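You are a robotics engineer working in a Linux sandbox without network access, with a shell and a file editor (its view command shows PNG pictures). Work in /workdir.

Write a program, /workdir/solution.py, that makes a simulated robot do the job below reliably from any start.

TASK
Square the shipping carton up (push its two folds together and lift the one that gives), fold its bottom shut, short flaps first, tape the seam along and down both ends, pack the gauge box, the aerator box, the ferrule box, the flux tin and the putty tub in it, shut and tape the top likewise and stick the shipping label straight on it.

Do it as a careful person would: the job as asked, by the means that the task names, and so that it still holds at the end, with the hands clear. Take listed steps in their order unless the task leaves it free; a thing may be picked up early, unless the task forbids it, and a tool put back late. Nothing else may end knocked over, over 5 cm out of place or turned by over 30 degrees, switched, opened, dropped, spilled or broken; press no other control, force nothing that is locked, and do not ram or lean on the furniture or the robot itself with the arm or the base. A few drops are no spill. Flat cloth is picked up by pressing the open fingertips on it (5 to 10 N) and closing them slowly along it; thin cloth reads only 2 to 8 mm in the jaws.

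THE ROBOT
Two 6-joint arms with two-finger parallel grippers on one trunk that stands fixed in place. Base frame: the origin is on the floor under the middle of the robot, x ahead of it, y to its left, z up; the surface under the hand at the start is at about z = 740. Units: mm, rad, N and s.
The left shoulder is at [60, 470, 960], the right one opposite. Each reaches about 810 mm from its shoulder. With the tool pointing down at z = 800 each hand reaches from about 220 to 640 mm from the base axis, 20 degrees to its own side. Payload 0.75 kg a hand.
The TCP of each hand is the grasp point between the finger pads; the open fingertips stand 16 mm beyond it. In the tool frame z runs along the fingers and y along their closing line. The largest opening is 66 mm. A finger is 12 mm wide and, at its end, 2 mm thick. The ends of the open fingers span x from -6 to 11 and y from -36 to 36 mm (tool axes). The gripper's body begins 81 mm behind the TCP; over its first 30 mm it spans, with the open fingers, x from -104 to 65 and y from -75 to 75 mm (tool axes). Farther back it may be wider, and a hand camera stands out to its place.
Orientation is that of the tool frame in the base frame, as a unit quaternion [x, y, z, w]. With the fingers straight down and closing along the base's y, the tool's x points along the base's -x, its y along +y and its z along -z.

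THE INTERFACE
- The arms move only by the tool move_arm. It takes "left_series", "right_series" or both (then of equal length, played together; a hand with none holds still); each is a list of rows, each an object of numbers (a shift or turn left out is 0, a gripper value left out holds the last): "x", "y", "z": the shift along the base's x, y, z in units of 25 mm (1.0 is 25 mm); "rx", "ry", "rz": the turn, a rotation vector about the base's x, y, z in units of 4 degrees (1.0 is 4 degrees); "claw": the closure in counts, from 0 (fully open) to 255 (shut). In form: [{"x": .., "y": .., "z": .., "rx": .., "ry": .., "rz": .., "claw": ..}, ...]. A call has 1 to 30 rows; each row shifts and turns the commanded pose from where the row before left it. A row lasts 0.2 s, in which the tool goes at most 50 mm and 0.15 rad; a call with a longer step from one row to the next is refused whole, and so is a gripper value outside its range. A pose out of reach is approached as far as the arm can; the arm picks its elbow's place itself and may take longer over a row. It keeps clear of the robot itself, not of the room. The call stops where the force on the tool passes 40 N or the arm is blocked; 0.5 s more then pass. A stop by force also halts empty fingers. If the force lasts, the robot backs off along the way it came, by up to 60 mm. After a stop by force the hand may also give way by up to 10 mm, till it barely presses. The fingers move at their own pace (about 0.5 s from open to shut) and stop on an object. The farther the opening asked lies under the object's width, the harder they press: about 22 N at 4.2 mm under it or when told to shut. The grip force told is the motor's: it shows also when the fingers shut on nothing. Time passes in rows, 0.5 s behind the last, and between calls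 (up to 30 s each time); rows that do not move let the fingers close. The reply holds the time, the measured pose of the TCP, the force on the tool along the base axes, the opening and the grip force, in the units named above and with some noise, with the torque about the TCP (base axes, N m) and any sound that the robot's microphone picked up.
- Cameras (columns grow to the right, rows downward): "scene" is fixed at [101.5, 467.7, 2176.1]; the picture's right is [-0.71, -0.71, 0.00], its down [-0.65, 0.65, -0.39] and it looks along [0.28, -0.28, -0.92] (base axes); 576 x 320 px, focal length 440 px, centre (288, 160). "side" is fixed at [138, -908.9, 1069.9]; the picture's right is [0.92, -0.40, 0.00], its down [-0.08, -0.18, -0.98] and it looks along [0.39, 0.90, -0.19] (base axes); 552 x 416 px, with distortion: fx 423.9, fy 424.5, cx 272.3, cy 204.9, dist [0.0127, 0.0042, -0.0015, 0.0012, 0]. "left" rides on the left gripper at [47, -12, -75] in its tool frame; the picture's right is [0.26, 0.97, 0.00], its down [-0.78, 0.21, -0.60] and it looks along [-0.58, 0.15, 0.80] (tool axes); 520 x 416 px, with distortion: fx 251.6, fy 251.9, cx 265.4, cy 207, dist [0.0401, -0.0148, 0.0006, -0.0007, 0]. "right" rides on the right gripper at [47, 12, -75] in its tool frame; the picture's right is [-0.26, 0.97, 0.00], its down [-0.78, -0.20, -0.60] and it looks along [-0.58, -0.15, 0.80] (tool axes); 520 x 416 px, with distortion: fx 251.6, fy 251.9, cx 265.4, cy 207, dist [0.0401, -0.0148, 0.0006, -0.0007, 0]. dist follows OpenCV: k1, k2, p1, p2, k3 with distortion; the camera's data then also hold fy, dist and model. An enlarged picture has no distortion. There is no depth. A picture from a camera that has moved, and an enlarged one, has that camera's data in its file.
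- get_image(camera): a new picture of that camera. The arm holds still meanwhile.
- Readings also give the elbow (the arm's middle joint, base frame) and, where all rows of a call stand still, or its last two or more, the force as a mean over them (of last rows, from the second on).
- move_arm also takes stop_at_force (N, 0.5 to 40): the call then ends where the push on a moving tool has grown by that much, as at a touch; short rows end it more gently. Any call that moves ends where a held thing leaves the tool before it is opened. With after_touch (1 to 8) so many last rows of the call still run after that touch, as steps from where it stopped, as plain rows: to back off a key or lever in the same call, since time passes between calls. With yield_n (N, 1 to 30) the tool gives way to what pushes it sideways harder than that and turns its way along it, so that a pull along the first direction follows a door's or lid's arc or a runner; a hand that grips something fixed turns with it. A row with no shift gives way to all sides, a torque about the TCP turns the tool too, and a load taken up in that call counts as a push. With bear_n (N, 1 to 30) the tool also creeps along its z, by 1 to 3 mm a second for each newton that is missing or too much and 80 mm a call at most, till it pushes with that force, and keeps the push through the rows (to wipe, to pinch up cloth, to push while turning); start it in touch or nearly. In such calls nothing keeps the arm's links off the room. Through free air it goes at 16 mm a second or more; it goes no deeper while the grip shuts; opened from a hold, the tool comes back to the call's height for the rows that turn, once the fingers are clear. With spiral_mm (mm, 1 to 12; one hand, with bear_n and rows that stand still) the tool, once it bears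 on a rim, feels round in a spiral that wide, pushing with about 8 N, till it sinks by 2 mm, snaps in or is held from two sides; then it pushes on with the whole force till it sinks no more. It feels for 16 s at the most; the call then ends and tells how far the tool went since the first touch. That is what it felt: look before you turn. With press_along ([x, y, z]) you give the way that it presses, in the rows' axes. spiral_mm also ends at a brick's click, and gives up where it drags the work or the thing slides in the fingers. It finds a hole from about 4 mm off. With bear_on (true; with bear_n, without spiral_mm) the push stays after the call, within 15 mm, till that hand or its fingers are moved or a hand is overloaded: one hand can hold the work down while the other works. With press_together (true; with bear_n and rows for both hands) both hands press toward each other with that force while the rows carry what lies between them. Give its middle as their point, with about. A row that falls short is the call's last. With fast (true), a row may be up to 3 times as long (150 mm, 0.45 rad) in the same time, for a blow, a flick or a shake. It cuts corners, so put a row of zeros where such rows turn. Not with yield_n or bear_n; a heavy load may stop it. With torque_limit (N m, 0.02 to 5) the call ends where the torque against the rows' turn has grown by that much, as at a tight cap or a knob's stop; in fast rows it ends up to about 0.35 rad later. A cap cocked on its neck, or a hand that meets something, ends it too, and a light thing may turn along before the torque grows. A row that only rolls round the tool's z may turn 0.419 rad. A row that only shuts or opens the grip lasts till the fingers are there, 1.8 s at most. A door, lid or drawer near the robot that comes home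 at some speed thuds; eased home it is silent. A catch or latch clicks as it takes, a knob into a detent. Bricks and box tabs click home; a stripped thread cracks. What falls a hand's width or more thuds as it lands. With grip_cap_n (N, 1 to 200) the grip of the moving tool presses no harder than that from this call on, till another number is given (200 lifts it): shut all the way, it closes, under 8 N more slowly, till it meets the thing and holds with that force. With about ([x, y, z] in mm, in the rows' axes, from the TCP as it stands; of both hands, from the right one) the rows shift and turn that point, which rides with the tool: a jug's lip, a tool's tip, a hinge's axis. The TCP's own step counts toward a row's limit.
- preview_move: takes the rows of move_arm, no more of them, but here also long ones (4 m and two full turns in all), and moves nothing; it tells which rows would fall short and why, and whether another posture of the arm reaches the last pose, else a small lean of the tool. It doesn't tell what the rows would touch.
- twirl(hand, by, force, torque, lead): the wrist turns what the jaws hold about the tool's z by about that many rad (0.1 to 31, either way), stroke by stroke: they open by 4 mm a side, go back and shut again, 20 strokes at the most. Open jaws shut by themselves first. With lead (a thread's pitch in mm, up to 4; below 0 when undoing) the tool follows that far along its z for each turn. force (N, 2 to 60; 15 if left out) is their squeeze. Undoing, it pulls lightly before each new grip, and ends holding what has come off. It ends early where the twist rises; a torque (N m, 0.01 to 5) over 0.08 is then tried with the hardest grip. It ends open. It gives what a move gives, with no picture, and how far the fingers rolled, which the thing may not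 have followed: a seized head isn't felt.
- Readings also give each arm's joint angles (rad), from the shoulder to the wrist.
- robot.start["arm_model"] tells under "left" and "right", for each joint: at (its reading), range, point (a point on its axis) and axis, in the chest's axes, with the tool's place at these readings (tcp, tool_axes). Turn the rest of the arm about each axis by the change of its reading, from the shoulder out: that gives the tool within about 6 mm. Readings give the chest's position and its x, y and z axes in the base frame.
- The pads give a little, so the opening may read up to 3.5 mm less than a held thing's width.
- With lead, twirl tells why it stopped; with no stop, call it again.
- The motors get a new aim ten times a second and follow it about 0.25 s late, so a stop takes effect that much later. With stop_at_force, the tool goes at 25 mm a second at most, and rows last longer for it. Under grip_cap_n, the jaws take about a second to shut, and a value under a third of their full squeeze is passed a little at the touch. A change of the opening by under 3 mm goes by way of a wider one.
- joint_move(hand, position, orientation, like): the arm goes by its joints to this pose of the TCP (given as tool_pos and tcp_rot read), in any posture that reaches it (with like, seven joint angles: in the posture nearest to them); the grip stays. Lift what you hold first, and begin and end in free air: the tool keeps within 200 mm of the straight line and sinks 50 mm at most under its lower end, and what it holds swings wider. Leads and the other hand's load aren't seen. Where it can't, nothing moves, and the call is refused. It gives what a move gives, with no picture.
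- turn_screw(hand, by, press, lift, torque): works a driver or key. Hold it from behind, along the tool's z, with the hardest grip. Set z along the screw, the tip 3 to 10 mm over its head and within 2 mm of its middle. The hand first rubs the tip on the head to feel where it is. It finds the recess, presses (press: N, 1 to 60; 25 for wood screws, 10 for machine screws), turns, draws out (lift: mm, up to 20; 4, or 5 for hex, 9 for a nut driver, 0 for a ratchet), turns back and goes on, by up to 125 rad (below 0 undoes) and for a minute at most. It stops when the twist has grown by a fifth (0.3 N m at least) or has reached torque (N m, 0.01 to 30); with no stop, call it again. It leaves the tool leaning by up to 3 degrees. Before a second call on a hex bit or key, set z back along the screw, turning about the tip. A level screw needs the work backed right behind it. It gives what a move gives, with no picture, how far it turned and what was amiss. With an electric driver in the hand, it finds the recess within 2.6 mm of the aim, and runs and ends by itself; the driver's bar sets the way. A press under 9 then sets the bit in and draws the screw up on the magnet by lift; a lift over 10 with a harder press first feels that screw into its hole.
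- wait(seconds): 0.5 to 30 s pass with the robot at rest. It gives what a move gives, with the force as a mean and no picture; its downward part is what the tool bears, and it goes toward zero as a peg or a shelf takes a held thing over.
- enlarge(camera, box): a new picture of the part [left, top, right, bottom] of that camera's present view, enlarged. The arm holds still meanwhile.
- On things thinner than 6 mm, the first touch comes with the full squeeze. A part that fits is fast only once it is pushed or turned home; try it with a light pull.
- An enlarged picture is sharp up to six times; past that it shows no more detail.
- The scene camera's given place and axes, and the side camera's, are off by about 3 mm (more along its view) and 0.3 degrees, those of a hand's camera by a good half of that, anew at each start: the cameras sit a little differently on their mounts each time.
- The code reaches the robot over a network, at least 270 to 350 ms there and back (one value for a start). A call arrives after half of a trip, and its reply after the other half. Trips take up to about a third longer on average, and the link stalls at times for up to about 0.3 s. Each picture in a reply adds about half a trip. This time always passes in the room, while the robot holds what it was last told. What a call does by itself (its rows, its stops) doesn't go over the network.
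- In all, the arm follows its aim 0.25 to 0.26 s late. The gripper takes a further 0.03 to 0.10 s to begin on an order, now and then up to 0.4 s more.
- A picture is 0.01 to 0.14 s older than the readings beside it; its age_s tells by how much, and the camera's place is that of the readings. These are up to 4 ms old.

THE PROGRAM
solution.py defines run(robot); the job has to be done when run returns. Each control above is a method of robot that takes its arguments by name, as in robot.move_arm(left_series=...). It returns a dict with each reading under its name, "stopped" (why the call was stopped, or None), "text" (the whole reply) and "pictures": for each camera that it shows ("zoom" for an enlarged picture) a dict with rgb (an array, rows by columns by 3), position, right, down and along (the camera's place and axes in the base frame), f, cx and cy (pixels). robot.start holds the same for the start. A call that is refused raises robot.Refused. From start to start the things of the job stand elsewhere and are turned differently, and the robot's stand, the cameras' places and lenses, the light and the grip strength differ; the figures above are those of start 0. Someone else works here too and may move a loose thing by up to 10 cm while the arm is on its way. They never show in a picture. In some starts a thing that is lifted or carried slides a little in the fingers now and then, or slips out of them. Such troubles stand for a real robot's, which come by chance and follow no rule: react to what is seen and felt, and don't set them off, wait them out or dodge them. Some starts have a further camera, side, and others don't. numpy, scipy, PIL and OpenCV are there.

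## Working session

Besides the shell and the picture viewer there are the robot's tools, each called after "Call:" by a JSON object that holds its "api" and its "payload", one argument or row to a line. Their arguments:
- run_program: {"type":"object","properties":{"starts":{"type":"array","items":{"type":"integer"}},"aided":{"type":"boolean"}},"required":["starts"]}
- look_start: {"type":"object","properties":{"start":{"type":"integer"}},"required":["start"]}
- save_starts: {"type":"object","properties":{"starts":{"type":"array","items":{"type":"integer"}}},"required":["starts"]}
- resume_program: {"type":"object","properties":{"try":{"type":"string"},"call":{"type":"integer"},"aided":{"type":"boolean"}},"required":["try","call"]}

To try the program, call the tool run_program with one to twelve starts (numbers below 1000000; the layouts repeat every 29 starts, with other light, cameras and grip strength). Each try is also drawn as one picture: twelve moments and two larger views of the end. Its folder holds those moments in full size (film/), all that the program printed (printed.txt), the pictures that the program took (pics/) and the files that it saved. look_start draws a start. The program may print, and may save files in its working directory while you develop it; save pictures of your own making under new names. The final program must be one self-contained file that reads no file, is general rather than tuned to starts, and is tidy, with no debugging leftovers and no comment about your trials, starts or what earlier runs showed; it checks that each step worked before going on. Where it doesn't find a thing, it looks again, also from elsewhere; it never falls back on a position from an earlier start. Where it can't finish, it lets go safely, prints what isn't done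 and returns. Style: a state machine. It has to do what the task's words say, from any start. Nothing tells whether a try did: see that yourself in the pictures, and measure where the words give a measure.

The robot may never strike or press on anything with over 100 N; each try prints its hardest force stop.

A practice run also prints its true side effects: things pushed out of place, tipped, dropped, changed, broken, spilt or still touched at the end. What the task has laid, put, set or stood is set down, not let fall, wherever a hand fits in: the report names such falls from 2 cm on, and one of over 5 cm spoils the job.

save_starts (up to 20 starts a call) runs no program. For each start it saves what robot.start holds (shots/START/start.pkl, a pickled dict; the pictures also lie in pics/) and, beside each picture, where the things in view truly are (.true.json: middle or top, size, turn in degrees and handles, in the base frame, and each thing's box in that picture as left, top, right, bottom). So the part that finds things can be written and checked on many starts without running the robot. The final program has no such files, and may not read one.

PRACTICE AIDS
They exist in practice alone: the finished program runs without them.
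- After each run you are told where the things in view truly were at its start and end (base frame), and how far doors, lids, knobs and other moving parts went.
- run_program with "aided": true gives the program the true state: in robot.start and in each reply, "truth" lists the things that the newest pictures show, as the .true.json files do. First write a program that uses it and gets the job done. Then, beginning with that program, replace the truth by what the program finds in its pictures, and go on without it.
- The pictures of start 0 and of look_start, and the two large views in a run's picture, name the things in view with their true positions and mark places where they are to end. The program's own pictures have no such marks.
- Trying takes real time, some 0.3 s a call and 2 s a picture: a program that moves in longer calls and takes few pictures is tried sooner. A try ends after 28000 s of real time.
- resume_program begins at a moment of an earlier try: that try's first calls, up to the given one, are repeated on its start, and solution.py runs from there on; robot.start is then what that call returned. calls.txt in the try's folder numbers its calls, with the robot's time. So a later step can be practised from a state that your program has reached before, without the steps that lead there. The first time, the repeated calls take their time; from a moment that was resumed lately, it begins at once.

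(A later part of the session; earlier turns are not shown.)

```bash
cd /workdir; cat fin/dev.py exp/full.py exp/tr.py mk2.sh sm.sh lg.sh ed.py; cat dry2.py
```

```text
# ---------------------------------------------------------------- DEV
import pickle, traceback, sys, types, time
_m = sys.modules['_sol'] = types.ModuleType('_sol')
class Made:
    def __init__(s, name, *a): s.name, s.a = name, a
    def __call__(s, x): return FACT[s.name](*s.a)(x)
FACT = {'standing_carton': standing_carton, 'solid': solid}
def standing_carton(*a): return Made('standing_carton', *a)
def solid(*a): return Made('solid', *a)
np.set_printoptions(suppress=True, linewidth=200, precision=2)
TRUTH = {}; COUNT = [0]; MARKS = {}; CAMS = {}
_call = Rig.call
def call(self, name, **k):
    COUNT[0] += 1; r = _call(self, name, **k)
    for t in r.get('truth') or []: TRUTH[t['name']] = t
    if name == 'get_image': CAMS[k['camera']] = r['pictures'][k['camera']]
    s = f"== {COUNT[0]} {name} " + (str(len(next(iter(k.values())))) + ' ' + ''.join(h[0] for h in k) if name == 'move_arm' else k.get('camera', ''))
    if 'left_tool_pos' in r:
        s += f" t{r['t']}"
        for h, a in self.arm.items():
            if h + '_series' in k or k.get('hand') == h: s += f"\n   {h[0]} p{(a.pose().p + a.pose().R @ a.point).round()} miss{a.miss().round()} r{angle(a.pose().R, a.goal.R):.0f} trim{a.trim.round()} F{np.round(r[h + '_contact_force'])} push{a.goal.push.round()} w{a.width} q{a.joints}"
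        s += ''.join('\n   !! ' + l[:200] for l in r['text'].split('\n') if l.startswith(('heard', 'stopped')) or 'reach' in l or 'body' in l)
    open('log.txt', 'a').write(s + '\n'); return r
Rig.call = call
def flaps():
    ab = lambda k: ''.join(w[0] for w in k.split()[2:4])
    return ' '.join(f"{ab(k)}={t['now']:.0f}" for k, t in sorted(TRUTH.items()) if 'now' in t and abs(t['now']) > .9 and ab(k) not in ('bw', 'rw')) + ' ' + str([TRUTH.get('shipping carton', {}).get(k) for k in ('centre', 'yaw', 'tilt')])
def note(*a): open('log.txt', 'a').write('## ' + ' '.join(map(str, a)) + '\n')
def peek(rig, P, w=200, cam='side'):
    if not HAS_SIDE[0]: cam = 'scene'; w = w * .7
    if cam not in CAMS: rig.call('get_image', camera=cam)
    c = CAMS[cam]; H, W = c['rgb'].shape[:2]; d = P - np.array(c['position']); x = c['cx'] + c['f'] * (d @ c['right']) / (d @ c['along']); y = c['cy'] + c['f'] * (d @ c['down']) / (d @ c['along']); hh = w * H / W
    x = min(max(x - w / 2, 0), W - w); y = min(max(y - hh / 2, 0), H - hh); rig.call('enlarge', camera=cam, box=[float(x), float(y), float(x + w), float(y + hh)]); open('log.txt', 'a').write('## ' + flaps() + '\n')
RESUMED = False; HAS_SIDE = [False]
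def register():
    for n, c in list(globals().items()):
        if isinstance(c, (type, types.FunctionType)) and c.__name__ == n and c.__module__ in (__name__, Rig.__module__, Pose.__module__, None, 'builtins') and n != 'register': c.__module__ = '_sol'; setattr(_m, n, c)
def mark(name, job):
    rig = job.rig; rig.wait(.5); robot, rig.robot = rig.robot, None
    for p in job.eye.lens.values(): p.rgb = p.rgb[:1, :1]
    MARKS[f'{name}@{COUNT[0]}'] = pickle.dumps((job, COUNT[0], TRUTH)); rig.robot = robot; pickle.dump(MARKS, open('marks.pkl', 'wb')); open('log.txt', 'a').write(f'## MARK {name}@{COUNT[0]}\n')
def resume(robot):
    import glob, re
    global RESUMED
    if 't' not in robot.start or robot.start['t'] < 1: return Job(robot), 'survey'
    for run, n in re.findall(r'(\S+) (\d+)', open('/workdir/resume.txt').read()):
        f = f'/workdir/runs/{run}/log.txt'; m = re.search(r'wait +t([\d.]+)\n## MARK (\w+@' + n + ')\n', open(f).read())
        job, n, T = pickle.loads(pickle.load(open(f.replace('log.txt', 'marks.pkl'), 'rb'))[m[2]])
        FOUND.append((max(norm(a.reading.p - robot.start[h + '_tool_pos']) for h, a in job.rig.arm.items()) + .05 * abs(float(m[1]) - robot.start['t']), f, m[2], job, n, T))
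    off, f, name, job, COUNT[0], T = min(FOUND, key=lambda e: e[0]); TRUTH.update(T); job.rig.robot = robot; RESUMED = True; note('resumed', f[14:-8], name, round(off, 1))
    for a in job.rig.arm.values(): a.read(robot.start); a.lapsed = getattr(a, 'lapsed', False)
    return job, name.split('@')[0]
FOUND = []; TRACE = {}; STATE = ['']
_move = Rig.move
def move(self, paths, *a, **k):
    try: return _move(self, paths, *a, **k)
    finally:
        t = TRACE.get(STATE[0])
        if t and (len(t) < 3 or any(norm(self.arm[h].goal.push) > 0 for h in paths)): peek(self, vec(*t[0]), t[1])
Rig.move = move
def watch(*states):
    for name in states:
        def step(self, f=getattr(Job, name), name=name):
            HAS_SIDE[0] = 'side' in self.eye.lens; mark(name, self); STATE[0] = name; t0 = time.process_time()
            try: r = f(self)
            except (Trouble, self.rig.robot.Refused) as e: note('TROUBLE', name, e, flaps()); raise
            except Exception as e: note('TROUBLE', name, 'CRASH', traceback.format_exc().replace('\n', ' | ')[-600:]); raise Trouble('crash ' + repr(e))
            note(name, '>', r, f'cpu{time.process_time() - t0:.0f}', time.strftime('%H:%M'), self.carton.x.round().astype(int).tolist(), flaps()); return r
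        setattr(Job, name, step)
_spot = Eye.spot
def spot(self, name, picture, reach, anew=False):
    r = _spot(self, name, picture, reach, anew); t = TRUTH.get({'carton': 'shipping carton', 'label': 'shipping label'}.get(name, name), {})
    open('log.txt', 'a').write(f"## spot {name} {r} {self.things[name].x.round(1)} true {t.get('centre')} {t.get('yaw')}\n"); return r
Eye.spot = spot
_match = Eye.match
_fit = fit
def fit(*a, **k):
    r = _fit(*a, **k); open('log.txt', 'a').write(f"## fit {r.x.round(1)} match {r.match:.2f} seen {r.seen:.2f}\n"); return r
_roll = Taping.roll
def roll(self, top, steps):
    out = []
    for s in steps:
        n = len(self.rig.heard); _roll(self, top, [s]); p = self.arm.pose(); out.append(' '.join(map(str, [*(top.of(p.p + p.R @ self.arm.point) * vec(-1, 1, 1)).round().astype(int), ''.join(w.strip()[0] for w in ','.join(self.rig.heard[n:]).split(',') if w).replace('s', 'SNAP')])))
    note('ROLL', '; '.join(out))
Taping.roll = roll
def told(cls, name):
    def wrapped(self, *a, f=getattr(cls, name), **k):
        r = f(self, *a, **k); note('RESULT', name, r if name != 'held_gun' else (r[0].round(), np.degrees(turn_between(a[0], r[1])).round()), TRUTH.get('shipping label') if name == 'askew' else ''); return r
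    setattr(cls, name, wrapped)
told(Taping, 'inspect'); told(Labelling, 'askew'); told(Eye, 'held_gun')
register()
watch('survey','calibrate','clear','slide','square','stand','place','fold','take_gun','tape','stow_gun','inspect','turn','splay','pack','carry','take_label','lay_label','rub_label')
def run(robot):
    job, state = resume(robot)
    job.run(state)
TRACE['fold'] = (410, -95, 920), 260, 'push'
#!/bin/bash
cd /workdir; cat fin/[a-y]_*.py fin/dev.py "$@" > solution.py; python3 -m py_compile solution.py
#!/bin/bash
# sm.sh run : states, results and troubles
for f in /workdir/runs/$1*/log.txt; do echo; echo "#### $f"; awk '/^== /{n=$2} /^## (TROUBLE|RESULT|ROLL|[a-z_]+ >)/{print n": "substr($0,4)}' $f | grep -E "${2:-.}" | sed -E 's/ cpu[0-9]+//; s/, / /g; s/\.0//g; s/np.int64//g; s/np.float64//g; s/array//g; s/\. / /g; s/ +/ /g' | cut -c1-${3:-190}; done
#!/bin/bash
# lg.sh run from to : log lines of those calls
awk -v a=$2 -v b=$3 '/^== /{n=$2} n>=a && n<=b' /workdir/runs/$1/log.txt | grep -v '^## fit' | sed -E 's/\. / /g; s/\.\]/]/g; s/\[ +/[/g; s/ +/ /g; s/move_arm //; s/ trim\[-?0 -?0 -?0\]//; s/ push\[-?0 -?0 -?0\]//' | { [ -z "$Q" ] && sed -E 's/ q\[.*//' || cat; } | awk '/^== /{printf "\n%s",substr($0,4);next}{printf " |%s",substr($0,1,230)}'; echo
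def sub(f,a,b):
    f='/workdir/fin/'+f; s=open(f).read(); assert s.count(a)==1,(f,a,s.count(a)); open(f,'w').write(s.replace(a,b))
def cut(f,a,b,new):
    f='/workdir/fin/'+f; s=open(f).read(); i=s.index(a); j=s.index(b,i) if b else len(s); open(f,'w').write(s[:i]+new+s[j:])
"""Kinematic dry run of the job on a layout: python3 dry2.py start [-v]"""
from vl import *
import types,traceback
def dry(S,verbose=False):
    st=pickle.load(open(f'shots/{S}/start.pkl','rb')); T=truth(S); LOG={}; now=['']
    class Rob:
        start=st; Refused=KeyError; t=0; n=0
        def __init__(s): s.r=dict(st,stopped=None,text=''); s.pose={h:Pose(np.array(st[h+'_tool_pos']),Rotation.from_quat(st[h+'_tcp_rot']).as_matrix()) for h in SIDES}; s.q={h:np.array(st[h+'_joint angles'])[[0,1,3,4,5,6]] for h in SIDES}
        def put(s,h,pose,q=None):
            s.pose[h]=pose; q=posture_near(h,pose,s.q[h] if q is None else q); sw=np.abs(q-s.q[h]).max(); s.q[h]=q
            s.r[h+'_tool_pos']=pose.p; s.r[h+'_tcp_rot']=Rotation.from_matrix(pose.R).as_quat(); s.r[h+'_joint angles']=np.insert(q,2,0)
            L=LOG.setdefault(now[0],{}); upd=lambda k,v:L.__setitem__(k,min(L.get(k,999),v))
            upd('lim'+h[0],min((q-Q_MIN).min(),(Q_MAX-q).min(),q[2]-.35)); upd('swing'+h[0],.6-sw); a=job.rig.arm[h]; b=arm_balls(h,q,a.gap,a.held)
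            upd('arms',clearance(b,[],arm_balls(OTHER[h],s.q[OTHER[h]],job.rig.arm[OTHER[h]].gap,job.rig.arm[OTHER[h]].held)))
            for n,boxes in job.rig.room.items():
                if n not in('lane','carton') and not(n in ITEMS and now[0] in('clear','pack')): upd(h[0]+':'+n[:5],clearance(b[6:] if n in('table','gun','label') else b,boxes))
        def move_arm(s,**k):
            s.n+=1; s.t+=.9
            for i in range(len(next(iter(k.values())))):
                s.t+=.2
                for h in SIDES:
                    if h+'_series' in k:
                        w=k[h+'_series'][i]; s.put(h,Pose(s.pose[h].p+25*vec(*[w.get(a,0) for a in 'xyz']),spin(np.radians([4*w.get('r'+a,0) for a in 'xyz']))@s.pose[h].R))
            return dict(s.r)
        def joint_move(s,hand,position,orientation,like): print('JUMP',now[0]); s.put(hand,Pose(np.array(position),Rotation.from_quat(orientation).as_matrix()),np.array(like)[[0,1,3,4,5,6]]); return dict(s.r)
        def wait(s,seconds): s.t+=seconds; return dict(s.r)
    Arm.command=lambda self,pose:(setattr(self,'q',posture_near(self.side,pose,self.q)),Pose(pose.p,pose.R))[1]
    rob=Rob(); job=Job(rob); eye=job.eye; Rig.holds=lambda *a:True; Rig.nudge=lambda *a:None
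    P=Picture(st['pictures']['scene']); P.develop(*eye.table[SCENE]); sb=eye.things['signboard']; sb.x=eye.match(P,sb,250,sb.turns).x
    for n,t in eye.things.items():
        k=T.get({'carton':'shipping carton','label':'shipping label'}.get(n,n))
        if k: t.x[:3]=*k['centre'][:2],wrap(k['yaw']+90,180) if n=='label' else k['yaw']
        elif n=='gun':
            f=eye.match(P,t,200,[10]); t.x[:]=f.x if f else {1:(405,-574,10),14:(405,-524,10)}.get(S,(405,-524,10))
        elif n in ITEMS: print('no',n)
        t.found=True; eye.enter_up(n)
    eye.calibrate=lambda h:None
    eye.look=lambda *a:None; eye.spot=lambda n,*a:(eye.enter_up(n),True)[1]; eye.adjust=lambda *a:None
    def held(axes,grip): R=axes@rot(Y,12); return R@(ROLLER-grip+vec(8,0,0)),R
    eye.held_gun=held; job.taping.covered=lambda *a:np.ones(20); job.taping.has_gun=lambda:job.taping.in_hand is not None; _g=eye.glance; eye.glance=lambda n,c,r,*a:(False if n=='label' and r==20 else _g(n,c,r,*a)); eye.look=lambda *a:1; moved=[]; _f=job.packing.fetch; job.packing.fetch=lambda n:(_f(n),moved.append(n[:2]+str(job.packing.place(n).origin[:2].round().astype(int).tolist())))
    state='survey'; seq=[]; out=[]; _t=job.rig.travel
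    def travel(h,q,gap=None):
        if q[4]<0: out.append('neg'+h[0]+now[0])
        _t(h,q,gap)
    job.rig.travel=travel
    try:
        for _ in range(70):
            now[0]=state+('2' if job.rim==RIM_ON_BOTTOM and state in('fold','tape','inspect') else '')
            if state=='square' and job.carton.x[3]<8: out.append('site%s'%job.carton.x[:3].round().astype(int).tolist())
            seq.append(state[:6]+str(int(rob.t))); state=getattr(job,state)()
            if not state: break
    except Trouble as e: out.append(f'TROUBLE {now[0]}: {e}')
    except Exception: traceback.print_exc()
    bad=[f"{s}({' '.join(f'{k}={v:.2f}' if k[:3] in('lim','swi') else f'{k}={v:.0f}' for k,v in L.items() if v<(0 if k[:3] in('lim','swi') else 3) and not(k[2:]=='table' and s in('clear','take_gun','stow_gun','pack')))})" for s,L in LOG.items()]
    print(S,f't{rob.t:.0f}',*moved,*out,'|',*[b for b in bad if '()' not in b],flush=True)
    if '-v' in sys.argv: print(*seq)
    return job
if __name__=='__main__':
    for S in sys.argv[1:]: S.isdigit() and dry(int(S))
```

```bash
cd /workdir; ls runs | tail -12; ./sm.sh 060_start1 . 170 | head -50; ./sm.sh 060_start4 . 170 | head -50
```

```text
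054_start6
055_start6
056_start6
057_start6
058_start6
059_start6
060_start0
060_start1
060_start2
060_start3
060_start4
060_start5

#### /workdir/runs/060_start1/log.txt
13: survey > calibrate 01:50 [439 -151 -63 2] lw=2 [[436 -150 742] -62 0]
77: calibrate > clear 01:53 [439 -151 -63 3] lw=2 [[436 -150 742] -62 0]
136: clear > slide 01:55 [439 -151 -63 3] lw=2 [[436 -150 742] -62 0]
148: slide > slide 01:56 [480 -40 -90 3] lw=2 [[478 -39 742] -90 0]
152: slide > square 01:56 [480 -40 -90 3] lw=2 [[478 -39 742] -90 0]
169: square > square 01:57 [480 -40 -90 30] lw=19 [[477 -38 742] -91 0]
185: square > square 01:58 [478 -37 -91 87] lw=95 [[477 -153 742] -91 0]
190: TROUBLE square the carton is no longer where it was lw=94 [[477 -153 742] -91 0]
192: square > stand 01:59 [476 -153 -91 94] lw=94 [[477 -153 742] -91 0]
206: TROUBLE stand a move was cut short: right hand out of reach approached as far as the arm can: row 1 (row 1: the arm would mee lw=94 [[477 -153 742] -91 0]
218: TROUBLE stand a move was cut short: right hand out of reach approached as far as the arm can: row 1 (row 1: the arm would mee lw=94 [[477 -153 742] -91 0]
230: TROUBLE stand a move was cut short: stopped in row 3 (right hand): the force on the tool passed its limit at 51 N (the reading lw=94 [[477 -153 742] -91 0]
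242: TROUBLE stand a move was cut short: right hand out of reach approached as far as the arm can: row 1 (row 1: the arm would mee lw=94 [[477 -153 742] -91 0]
257: stand > place 02:01 [380 -30 -90 88 -5 -5 0 0] lb=-7 lw=90 rb=-1 [[291 -24 876] -91 90]
276: place > place 02:02 [405 -95 -28 88 -8 -5 0 0] lb=-7 lw=90 rb=-1 [[364 -166 876] -28 90]
280: place > fold 02:02 [405 -89 -28 89 -8 -1 0 -1] lb=-7 lw=90 rb=-1 [[364 -166 876] -28 90]
319: TROUBLE fold a move was cut short: stopped in row 11 (right hand): the force on the tool passed its limit at 40 N (the readin bb=15 bt=2 fb=6 ft=2 lb=77 lw=89 rb=98 
328: fold > place 02:05 [367 -52 -18 88 1 2 -1 2] bb=3 bt=1 fb=1 ft=-1 lb=76 lw=88 rb=98 [[337 -133 876] -18 90]
346: TROUBLE place the fingers missed a flap bb=3 bt=1 fb=1 ft=-1 lb=76 lw=88 rb=98 [[337 -133 876] -18 90]
361: TROUBLE place the fingers missed a flap bb=3 bt=1 fb=1 ft=-1 lb=76 lw=88 rb=98 [[337 -133 876] -18 90]
376: TROUBLE place the fingers missed a flap bb=3 bt=1 fb=1 ft=-1 lb=76 lw=88 rb=98 [[337 -133 876] -18 90]
391: TROUBLE place the fingers missed a flap bb=3 bt=1 fb=1 ft=-1 lb=76 lw=88 rb=98 [[337 -133 876] -18 90]

#### /workdir/runs/060_start4/log.txt
14: survey > calibrate 01:50 [442 -23 -98 2] lw=2 [[445 -24 742] -98 0]
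72: calibrate > clear 01:53 [442 -23 -98 3] lw=2 [[445 -24 742] -98 0]
91: TROUBLE clear the fingers missed the gauge box lw=2 [[445 -24 742] -98 0]
156: clear > slide 01:56 [442 -22 -98 3] lw=2 [[445 -24 742] -98 0]
170: slide > slide 01:56 [480 20 -90 3] lw=2 [[482 39 742] -91 0]
183: slide > slide 01:57 [480 20 -90 3] lw=2 [[484 20 742] -90 0]
187: slide > square 01:57 [481 22 -90 3] lw=2 [[484 20 742] -90 0]
204: square > square 01:58 [481 22 -90 30] lw=19 [[487 19 742] -91 0]
221: square > square 02:00 [483 21 -92 87] lw=89 [[488 15 742] -92 0]
223: square > stand 02:00 [485 16 -92 89] lw=89 [[488 15 742] -92 0]
240: stand > place 02:01 [380 -30 -90 88 -5 -5 0 0] lb=-6 lw=89 rb=-1 [[296 -24 876] -90 90]
259: place > place 02:02 [405 -95 -28 88 -6 0 0 1] lb=-6 lw=89 rb=-2 [[368 -174 876] -27 90]
263: place > fold 02:02 [406 -96 -27 89 -6 -1 2 2] lb=-6 lw=89 rb=-2 [[368 -174 876] -27 90]
303: TROUBLE fold a move was cut short: stopped in row 14 (left hand): the force on the tool passed its limit at 40 N (the reading bb=28 fb=4 lb=82 lt=1 lw=88 rb=98 [[331
348: TROUBLE fold the carton is nowhere to be seen bb=12 bt=4 fb=1 lb=81 lw=88 rb=98 rt=1 [[321 -126 876] -28 90]
390: TROUBLE fold the carton is nowhere to be seen bb=12 bt=4 fb=1 lb=81 lw=88 rb=98 rt=1 [[321 -126 876] -28 90]
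433: TROUBLE fold the carton is nowhere to be seen bb=12 bt=4 fb=1 lb=81 lw=88 rb=98 rt=1 [[321 -126 876] -28 90]
475: TROUBLE fold the carton is nowhere to be seen bb=12 bt=4 fb=1 lb=81 lw=88 rb=98 rt=1 [[321 -126 876] -28 90]
518: TROUBLE fold the carton is nowhere to be seen bb=12 bt=4 fb=1 lb=81 lw=88 rb=98 rt=1 [[321 -126 876] -28 90]
561: TROUBLE fold the carton is nowhere to be seen bb=12 bt=4 fb=1 lb=81 lw=88 rb=98 rt=1 [[321 -126 876] -28 90]
```

```bash
cd /workdir; ./sm.sh 060_start0 'square|stand|place|fold' 190 | head -50; ./sm.sh 060_start5 'square|stand|place|fold' 190 | head -50;  ./sm.sh 060_start3 'square|stand|place|fold' 190 | head; nproc; free -g
```

```text
#### /workdir/runs/060_start0/log.txt
143: slide > square 01:55 [481 23 -98 3] lw=2 [[474 24 742] -97 0]
161: square > square 01:56 [481 23 -98 30] fb=1 lw=20 [[474 26 742] -100 0]
177: square > square 01:58 [480 24 -100 87] fb=1 lw=92 [[473 21 742] -99 0]
179: square > stand 01:58 [479 20 -99 92] fb=1 lw=92 [[473 21 742] -99 0]
196: stand > place 01:59 [380 -30 -90 88 -5 -5 0 0] fb=1 lb=-6 lw=88 rb=-1 [[291 -27 876] -88 90]
214: place > place 02:00 [405 -95 -28 88 -6 0 0 1] lb=-6 lw=90 rb=-1 [[361 -182 876] -29 90]
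218: place > fold 02:00 [410 -108 -29 90 -6 -1 2 0] lb=-6 lw=90 rb=-1 [[361 -182 876] -29 90]
260: fold > take_gun 02:03 [410 -108 -29 90 80 85 54 54] bb=54 fb=54 lb=97 lw=90 rb=91 [[354 -167 876] -28 90]
589: carry > fold 02:23 [408 -96 -28 90 -4 1 -13 -6] bb=90 bt=-6 fb=90 ft=-13 lb=90 lw=90 rb=90 [[361 -172 792] 152 90]
623: fold > take_gun 02:26 [408 -96 -28 90 80 85 54 54] bb=90 bt=48 fb=90 ft=46 lb=90 lt=95 lw=90 rb=90 rt=87 [[352 -168 792] 152 90]

#### /workdir/runs/060_start5/log.txt
194: slide > square 01:58 [469 23 -88 3] lw=2 [[473 26 742] -88 0]
212: square > square 01:59 [469 23 -88 30] lw=19 [[474 25 742] -89 0]
228: square > square 02:00 [471 20 -89 87] lw=94 [[470 -70 742] -89 0]
230: square > stand 02:00 [467 -71 -88 93] lw=94 [[470 -70 742] -89 0]
248: stand > place 02:01 [380 -30 -90 88 -5 -5 0 0] lb=-6 lw=89 rb=-1 [[299 -24 876] -90 90]
267: place > place 02:02 [405 -95 -28 88 -6 -1 0 0] lb=-6 lw=89 rb=-1 [[373 -173 876] -28 90]
271: place > fold 02:02 [411 -98 -28 89 -5 -2 0 1] ft=1 lb=-6 lw=89 rb=-1 [[373 -173 876] -28 90]
314: fold > take_gun 02:05 [411 -98 -28 89 80 85 54 54] bb=53 bt=2 fb=53 lb=92 lw=89 rb=92 [[362 -155 876] -24 90]
599: carry > fold 02:22 [404 -95 -28 91 2 0 -11 -10] bb=90 bt=-11 fb=90 ft=-11 lb=90 lw=89 rb=90 [[368 -169 792] 152 90]
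630: fold > take_gun 02:25 [404 -95 -28 91 80 85 54 54] bb=90 bt=47 fb=90 ft=50 lb=90 lt=96 lw=89 rb=90 rt=88 [[361 -166 792] 152 90]

#### /workdir/runs/060_start3/log.txt
2
               total        used        free      shared  buff/cache   available
Mem:               3           0           3           0           0           3
Swap:              0           0           0
```

```bash
cd /workdir; ./lg.sh 060_start1 280 320 | cut -c1-330; ./lg.sh 060_start0 218 261 | cut -c1-330
```

```text
280 enlarge scene |## spot carton True [405.4 -89 -27.8 89.5 -7.7 -1.3 -0.2 -0.7] true [364.0, -166.0, 876.0] -28.0 |## place > fold cpu0 02:02 [405, -89, -28, 89, -8, -1, 0, -1] lb=-7 lw=90 rb=-1 [[364.0, -166.0, 876.0], -28.0, 90]
281 wait t583.5 |## MARK fold@281
282 enlarge scene |## spot carton True [405.3 -89.1 -27.9 89.5 -7.7 -1.3 0.1 -0.8] true [364.0, -166.0, 876.0] -28.0
283 26 r t590.2 | r p[582 -149 1030] miss[4 2 -2] r0 F[-16 -8 -6] w44.6
284 3 r t591.9 | r p[582 -148 1030] miss[4 1 -3] r1 F[-9 -6 -3] w65.7
285 23 l t597.5 | l p[283 20 1067] miss[-2 1 6] r1 F[-0 6 -2] w44.8
286 3 l t599.2 | l p[283 20 1067] miss[-2 1 6] r1 F[-1 7 -3] w9.7
287 enlarge scene |## spot carton False [405.3 -89.1 -27.9 89.5 -7.7 -1.3 0.1 -0.8] true [364.0, -166.0, 876.0] -28.0
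288 4 lr t601.5 | l p[308 12 987] miss[-3 -1 7] r1 F[-1 -1 3] w9.7 | r p[578 -149 986] miss[3 1 3] r1 F[16 7 3] w65.7
289 2 lr t602.8 | l p[307 13 989] miss[-1 -2 5] r0 trim[-3 -1 7] F[0 1 -6] w9.7 | r p[580 -147 994] miss[1 -1 -5] r1 trim[3 1 3] F[-14 -8 -5] w65.7
290 2 lr t604.0 | l p[304 10 995] miss[1 1 -1] r0 trim[-4 -3 13] F[1 1 -6] w9.7 | r p[581 -147 990] miss[-0 -1 -1] r1 trim[4 0 -2] F[-0 -0 3] w65.7
291 2 lr t605.2 | l p[318 3 999] miss[3 0 -5] r1 trim[-4 -3 13] F[-4 9 -2] push[1 -0 0] w9.6 | r p[569 -142 983] miss[-2 1 6] r1 trim[4 0 -2] F[16 6 3] push[-1 0 0] w65.6
292 3 lr t606.7 | l p[341 -13 991] miss[3 4 -4] r1 trim[-3 -3 10] F[-7 9 2] push[3 -2 -2] w9.8 | r p[543 -129 979] miss[-2 3 2] r1 trim[3 1 2] F[17 3 4] push[-3 2 -2] w64.9
293 3 lr t608.3 | l p[360 -19 971] miss[-1 2 -4] r2 trim[-1 -0 7] F[-6 7 5] push[3 -2 -4] w9.8 | r p[519 -116 965] miss[1 0 -4] r1 trim[1 3 3] F[12 2 7] push[-3 2 -4] w65.0
294 3 lr t609.7 | l p[367 -13 939] miss[-6 -5 6] r1 trim[-2 1 5] F[2 -3 6] push[2 -1 -7] w9.8 | r p[509 -108 934] miss[10 -7 5] r1 trim[2 3 1] F[1 0 6] push[-2 1 -7] w65.7
295 2 lr t610.9 | l p[350 -13 920] miss[4 -2 9] r0 trim[-6 -3 8] F[2 -2 8] push[-0 0 -9] w9.6 | r p[512 -112 911] miss[12 -6 13] r3 trim[7 -2 4] F[-10 -1 3] push[0 -0 -9] w66.2
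296 4 l t612.6 | l p[348 -7 912] miss[-0 -4 8] r1 trim[-4 -3 13] F[7 -10 8] push[-0 0 -16] w9.0
297 3 r t614.0 | r p[519 -119 896] miss[4 1 12] r1 trim[4 0 -2] F[-1 4 5] push[3 -1 -7] w66.2
298 3 r t615.5 | r p[525 -120 894] miss[-1 2 0] r1 trim[6 1 6] F[-2 4 5] push[4 -2 -5] w66.2
299 5 r t617.3 | r p[514 -116 881] miss[5 -0 13] r1 trim[4 0 -2] F[4 4 0] push[0 -0 -4] w44.6
300 2 r t618.5 | r p[512 -112 881] miss[7 -3 12] r1 trim[4 0 -2] F[7 6 0] push[0 -0 -3] w20.5
301 wait t631.4
302 3 r t633.0 | r p[512 -112 882] miss[7 -3 12] r1 trim[4 0 -2] F[4 4 -2] push[0 -0 -3] w36.7
303 12 r t636.2 | r p[522 -119 1049] miss[2 1 3] r0 trim[4 0 -2] F[-12 -7 -6] w65.7
304 11 l t639.2 | l p[294 16 1045] miss[2 -0 -3] r1 trim[-4 -3 13] F[0 -1 -6] w9.6
305 4 l t640.9 | l p[283 121 1069] miss[3 3 -7] r1 trim[-4 -3 13] F[1 -8 1] w9.6
306 10 r t643.7 | r p[313 -9 965] miss[3 1 2] r1 trim[4 0 -2] F[-0 1 3] w65.7
307 2 r t645.0 | r p[314 -6 966] miss[1 -1 1] r1 trim[6 2 0] F[-5 -8 -1] w65.7
308 9 r t647.6 | r p[300 9 924] miss[16 -17 -15] r3 trim[6 2 0] F[-3 1 21] push[-3 1 -7] w65.9
309 3 r t649.1 | r p[301 14 923] miss[14 -22 -29] r6 trim[16 -8 -9] F[-4 3 34] push[-4 2 -5] w66.0
310 5 r t650.9 | r p[313 13 928] miss[6 -23 -35] r6 trim[6 2 0] F[-8 -3 22] push[-0 0 -4] w44.5
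311 2 r t652.2 | r p[311 14 928] miss[9 -24 -35] r6 trim[6 2 0] F[-10 -4 20] push[-0 0 -3] w22.1
312 wait t665.0
313 3 r t666.6 | r p[317 12 928] miss[2 -22 -35] r6 trim[6 2 0] F[-5 -1 22] push[-0 0 -3] w36.3
314 12 r t669.9 | r p[316 -7 1051] miss[-1 -1 0] r0 trim[6 2 0] F[-1 -1 -4] w66.0
315 5 r t671.7 | r p[308 -159 1052] miss[-3 -0 -1] r0 trim[6 2 0] F[3 5 2] w40.1
316 10 lr t674.7 | l p[421 34 995] miss[-0 2 -10] r1 trim[-4 -3 13] F[1 0 5] w0.0 | r p[309 -160 984] miss[-3 1 2] r0 trim[6 2 0] F[0 1 4] w40.1
317 2 lr t675.9 | l p[422 34 990] miss[-1 2 -5] r2 trim[-5 -1 3] F[2 -3 10] w0.0 | r p[306 -160 983] miss[0 1 3] r0 trim[4 3 2] F[4 2 -3] w40.1
318 2 lr t677.1 | l p[422 34 991] miss[-1 2 -5] r2 trim[-6 1 -2] F[4 -6 11] w0.0 | r p[306 -160 989] miss[0 0 -3] r0 trim[4 3 6] F[1 0 -6] w40.1
319 22 lr t680.1 | l p[441 31 977] miss[-55 -74 -42] r5 trim[-6 1 -2] F[5 -4 3] push[-0 -0 -9] w0.0 | r p[338 -121 990] miss[6 33 -58] r1 trim[4 3 6] F[2 -0 2] push[0 0 -9] w39.9 | !! stopped in row 11 (right hand): the force on the tool passed its limit at 40 N (the readings are from after the stop); the commanded pose is now t
320 9 lr t683.0 | l p[392 53 1087] miss[6 5 -10] r1 F[1 0 -4] w0.0 | r p[309 -164 1099] miss[1 -0 -9] r2 F[-2 1 -5] w40.2

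218 enlarge scene |## spot carton True [409.6 -107.7 -29.4 89.6 -6.2 -0.8 1.7 -0 ] true [361.0, -182.0, 876.0] -29.0 |## place > fold cpu0 02:00 [410, -108, -29, 90, -6, -1, 2, 0] lb=-6 lw=90 rb=-1 [[361.0, -182.0, 876.0], -29.0, 90]
219 wait t499.3 |## MARK fold@219
220 enlarge scene |## spot carton True [409.6 -107.9 -29.4 89.6 -6.4 -0.6 1.8 -0.1] true [361.0, -182.0, 876.0] -29.0
221 24 r t505.6 | r p[590 -172 1032] miss[-2 1 -1] r0 F[-12 -6 -5] w44.9
222 3 r t507.3 | r p[591 -171 1029] miss[-2 -1 2] r0 F[-3 -2 -2] w66.1
223 22 l t512.6 | l p[293 8 1076] miss[0 0 0] r1 F[-2 8 -2] w45.7
224 3 l t514.2 | l p[293 7 1077] miss[1 2 -1] r1 F[-2 8 -1] w10.4
225 enlarge scene |## spot carton True [409.7 -107.7 -29.3 89.6 -6.5 -0.4 2 0 ] true [361.0, -182.0, 876.0] -29.0
226 4 lr t516.5 | l p[313 -3 994] miss[-1 -2 0] r0 F[0 -1 3] w10.4 | r p[585 -173 983] miss[-2 2 6] r1 F[15 7 2] w66.1
227 2 lr t517.7 | l p[315 -4 994] miss[-2 -1 1] r1 trim[-1 -2 0] F[-2 7 -0] w10.4 | r p[582 -171 991] miss[1 -1 -2] r0 trim[-2 2 6] F[4 2 -2] w66.1
228 2 l t518.9 | l p[311 -6 994] miss[1 1 0] r0 trim[-3 -3 1] F[-1 7 -1] w10.4
229 2 lr t520.2 | l p[325 -15 996] miss[2 2 -2] r0 trim[-3 -3 1] F[-5 10 -2] push[1 -0 0] w10.3 | r p[569 -163 990] miss[0 -0 -1] r0 trim[-2 2 6] F[14 6 3] push[-1 0 0] w65.5
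230 3 lr t521.6 | l p[348 -30 988] miss[3 3 -2] r1 trim[-2 -2 0] F[-8 9 1] push[3 -2 -2] w10.5 | r p[543 -150 983] miss[1 0 -2] r0 trim[-2 2 5] F[16 4 4] push[-3 2 -2] w64.9
231 3 lr t523.0 | l p[366 -37 969] miss[-0 2 -3] r1 trim[-0 0 -1] F[-5 7 4] push[3 -2 -4] w10.9 | r p[520 -136 960] miss[3 -2 1] r0 trim[-1 2 4] F[12 4 3] push[-3 2 -4] w65.1
232 3 lr t524.5 | l p[370 -33 942] miss[-3 -3 3] r0 trim[-0 2 -3] F[1 -3 8] push[2 -1 -7] w10.9 | r p[515 -131 935] miss[7 -6 4] r2 trim[1 1 4] F[1 0 6] push[-2 1 -7] w65.9
233 2 lr t525.7 | l p[362 -28 920] miss[-1 -4 9] r1 trim[-2 -0 -1] F[3 -3 9] push[-0 0 -9] w10.6 | r p[521 -137 915] miss[6 -3 9] r3 trim[5 -3 7] F[-2 3 6] push[0 -0 -9] w65.8
234 4 l t527.4 | l p[359 -26 914] miss[-5 -3 6] r1 trim[-3 -3 1] F[8 -9 16] push[-0 0 -16] w10.3
235 3 r t528.8 | r p[524 -143 902] miss[2 3 7] r2 trim[-2 2 6] F[-1 3 5] push[3 -1 -7] w65.8
236 3 r t530.2 | r p[530 -142 898] miss[-3 2 -4] r1 trim[-0 4 10] F[-2 1 5] push[3 -2 -5] w65.8
237 5 r t532.1 | r p[518 -135 888] miss[6 -3 6] r1 trim[-2 2 6] F[6 3 0] push[0 -0 -4] w44.4
238 2 r t533.6 | r p[516 -134 889] miss[6 -3 5] r2 trim[-2 2 6] F[-2 -1 -0] push[0 -0 -3] w23.1 | !! stopped in row 2 (right hand): the held thing left the tool; the commanded pose is now the measured one
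239 1 lr t535.2 | l p[352 -23 908] miss[2 -5 13] r3 trim[-3 -3 1] F[2 1 1] push[-0 0 -16] w10.2 | r p[517 -131 900] miss[6 -7 -7] r1 trim[-2 2 6] F[-2 1 -5] push[0 -0 -3] w23.1
240 wait t548.0
241 3 r t549.6 | r p[519 -131 907] miss[3 -6 -13] r1 trim[-2 2 6] F[2 3 -0] push[0 -0 -3] w36.3
242 12 r t552.9 | r p[530 -137 1071] miss[-4 -3 -19] r2 trim[-2 2 6] F[-10 -6 -5] w66.1
243 11 l t556.0 | l p[300 -6 1053] miss[4 6 -11] r1 trim[-3 -3 1] F[0 -1 -5] w10.2
244 4 l t557.6 | l p[292 101 1076] miss[3 6 -14] r2 trim[-3 -3 1] F[1 -7 2] w10.2
245 10 r t560.5 | r p[323 -19 985] miss[-1 -5 -18] r2 trim[-2 2 6] F[0 0 3] w66.1
246 2 r t561.7 | r p[321 -24 965] miss[1 -0 2] r2 trim[-3 -3 -13] F[0 2 3] w66.1
247 9 r t564.4 | r p[312 -26 900] miss[10 1 9] r1 trim[-3 -3 -13] F[2 1 6] push[-3 1 -7] w66.1
248 3 r t565.9 | r p[317 -22 893] miss[5 -2 1] r1 trim[3 -3 -8] F[1 0 4] push[-3 2 -5] w66.1
249 5 r t568.4 | r p[323 -29 888] miss[2 3 6] r1 trim[-3 -3 -13] F[0 3 3] push[-0 0 -4] w43.3
250 2 r t570.0 | r p[326 -30 888] miss[-0 3 6] r1 trim[-3 -3 -13] F[1 2 1] push[-0 0 -3] w20.7 | !! stopped in row 2 (right hand): the held thing left the tool; the commanded pose is now the measured one
251 1 lr t571.6 | l p[293 104 1070] miss[2 4 -8] r1 trim[-3 -3 1] F[0 1 4] w10.2 | r p[323 -29 887] miss[3 2 7] r1 trim[-3 -3 -13] F[-2 -4 3] push[-0 0 -3] w23.3
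252 wait t584.4
253 3 r t586.0 | r p[323 -29 885] miss[3 3 9] r0 trim[-3 -3 -13] F[0 -1 3] push[-0 0 -3] w36.5
254 12 r t589.3 | r p[319 -23 1049] miss[2 -1 3] r2 trim[-3 -3 -13] F[1 0 -4] w65.7
255 5 r t591.1 | r p[308 -177 1050] miss[1 1 1] r2 trim[-3 -3 -13] F[2 5 2] w39.6
256 10 lr t594.0 | l p[425 12 997] miss[3 4 -11] r1 trim[-3 -3 1] F[1 -1 4] w0.0 | r p[309 -178 981] miss[-0 2 5] r1 trim[-3 -3 -13] F[0 1 3] w39.6
257 2 lr t595.2 | l p[429 17 985] miss[-1 -1 1] r1 trim[-0 1 -10] F[0 -1 4] w0.0 | r p[308 -175 986] miss[1 -1 0] r1 trim[-3 -1 -8] F[0 -0 -5] w39.6
258 22 lr t600.5 | l p[384 -67 934] miss[8 5 0] r2 trim[-0 1 -10] F[2 -6 14] push[-0 -0 -9] w0.0 | r p[347 -101 938] miss[2 -4 -6] r2 trim[-3 -1 -8] F[1 -3 12] push[0 0 -9] w39.6
259 wait t613.3
260 12 lr t616.6 | l p[402 -37 1039] miss[1 1 5] r1 trim[-0 1 -10] F[-0 -1 -5] w0.0 | r p[335 -122 1043] miss[1 -4 -4] r2 trim[-3 -1 -8] F[-0 1 -4] w39.6 |## fold > take_gun cpu1 02:03 [410, -108, -29, 90, 80, 85, 54, 54] bb=54 fb=54 lb=97 lw=90 rb=91 [[354.0, -167.0, 876.0], -28.0, 90]
261 wait t617.9 |## MARK take_gun@261
```

```bash
cd /workdir; ./lg.sh 060_start1 169 186 | cut -c1-300; ./lg.sh 060_start4 204 222 | cut -c1-300
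```

```text
169 6 rl t351.9 | l p[475 95 825] miss[3 -3 7] r1 trim[2 1 -1] F[-1 -1 -5] w0.0 | r p[480 -351 887] miss[-1 1 2] r0 F[-1 -0 -4] w66.0 |## square > square cpu1 01:57 [480, -40, -90, 30] lw=19 [[477.0, -38.0, 742.0], -91.0, 0]
170 wait t353.2 |## MARK square@170
171 enlarge scene |## spot carton True [477.6 -37 -91.4 24.2] true [477.0, -38.0, 742.0] -91.0
172 15 r t358.1 | r p[477 -325 891] miss[1 -0 2] r0 F[2 0 1] w66.0
173 1 l t359.1 | l p[479 93 832] miss[1 -2 0] r1 F[-6 2 -1] w0.0
174 enlarge scene |## spot carton True [478.7 -37.1 -91.4 17.1] true [477.0, -38.0, 742.0] -91.0
175 4 lr t361.7 | l p[477 95 759] miss[1 0 -2] r0 F[-0 -0 3] w0.0 | r p[473 -325 842] miss[0 -1 -0] r0 F[1 0 3] w66.0
176 2 l t363.0 | l p[476 95 755] miss[2 -0 2] r0 trim[1 0 -2] F[-8 4 4] w0.0
177 2 l t364.2 | l p[481 94 759] miss[-3 1 -2] r0 trim[3 0 1] F[-8 4 2] w0.0
178 6 l t366.3 | l p[477 81 742] miss[1 3 0] r0 trim[3 0 1] F[-8 6 4] push[-0 -2 -2] w0.0
179 4 l t367.9 | l p[477 80 740] miss[1 4 2] r1 trim[3 0 1] F[-5 11 22] push[-0 -8 -18] w0.0
180 30 r t374.7 | r p[483 -204 914] miss[-8 -2 -20] r2 F[-5 -11 16] push[0 7 -8] w24.7
181 8 r t377.2 | r p[483 -157 927] miss[-7 -9 -23] r3 F[-9 -9 30] push[0 6 -16] w32.9
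182 18 l t381.8 | l p[481 125 938] miss[-2 -0 4] r0 trim[3 0 1] F[-1 0 -5] w0.0
183 20 r t386.6 | r p[494 -44 882] miss[-14 6 -30] r2 F[-14 -17 28] push[0 0 -9] w58.8
184 wait t399.4
185 18 r t404.0 | r p[477 -207 973] miss[-1 2 1] r1 F[1 -0 -5] w65.7 |## square > square cpu1 01:58 [478, -37, -91, 87] lw=95 [[477.0, -153.0, 742.0], -91.0, 0]
186 wait t405.3 |## MARK square@186

204 6 rl t428.6 | l p[478 155 830] miss[2 -1 2] r1 F[0 -0 -5] w0.2 | r p[480 -291 887] miss[-1 3 2] r1 trim[-0 -1 1] F[-0 -0 -5] w65.8 |## square > square cpu1 01:58 [481, 22, -90, 30] lw=19 [[487.0, 19.0, 742.0], -91.0, 0]
205 wait t430.1 |## MARK square@205
206 enlarge scene |## spot carton True [483.3 20.6 -91.5 19.9] true [487.0, 19.0, 742.0] -91.0
207 14 r t434.5 | r p[472 -268 879] miss[0 -1 3] r0 F[1 0 1] w65.8
208 1 l t435.6 | l p[477 155 832] miss[-0 -0 0] r0 F[6 -4 -5] w0.2
209 enlarge scene |## spot carton True [483.5 20.7 -91.6 19.7] true [487.0, 19.0, 742.0] -91.0
210 4 lr t437.9 | l p[485 152 758] miss[-1 0 -1] r0 F[-7 3 4] w0.2 | r p[475 -273 826] miss[2 -0 4] r1 F[-4 0 3] w65.8
211 2 lr t439.2 | l p[488 153 757] miss[-3 -0 -0] r1 trim[-1 0 -1] F[1 -0 2] w0.2 | r p[480 -272 830] miss[-3 -1 -0] r0 trim[2 -0 4] F[-3 -0 -1] w65.8
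212 2 lr t440.5 | l p[481 155 752] miss[3 -3 5] r1 trim[-5 0 -1] F[6 -3 -3] w0.2 | r p[475 -273 826] miss[3 -0 4] r1 trim[-0 -1 3] F[8 1 -4] w65.8
213 2 l t441.8 | l p[484 154 756] miss[1 -1 1] r1 trim[-1 -2 4] F[-0 1 -5] w0.2
214 6 l t444.1 | l p[480 134 744] miss[4 7 -2] r0 trim[-1 -2 4] F[-7 4 2] push[-0 -2 -2] w0.2
215 4 l t445.8 | l p[480 134 743] miss[4 8 -1] r1 trim[-1 -2 4] F[-4 9 20] push[-0 -8 -18] w0.2
216 30 r t453.2 | r p[476 -140 900] miss[6 -9 -7] r1 trim[-0 -1 3] F[-5 -8 9] push[0 7 -8] w30.1
217 9 r t456.4 | r p[477 -100 904] miss[5 -7 -1] r1 trim[-0 -1 3] F[-5 -8 18] push[0 6 -16] w36.2
218 18 l t460.9 | l p[485 180 945] miss[0 3 -3] r0 trim[-1 -2 4] F[-0 0 -6] w0.2
219 20 r t465.8 | r p[488 14 852] miss[-2 6 -0] r1 trim[-0 -1 3] F[-9 -10 11] push[0 0 -9] w60.4
220 wait t478.7
221 18 r t483.3 | r p[481 -149 974] miss[-0 2 -0] r0 trim[-0 -1 3] F[2 0 -4] w65.8 |## square > square cpu0 02:00 [483, 21, -92, 87] lw=89 [[488.0, 15.0, 742.0], -92.0, 0]
222 wait t484.8 |## MARK square@222
```

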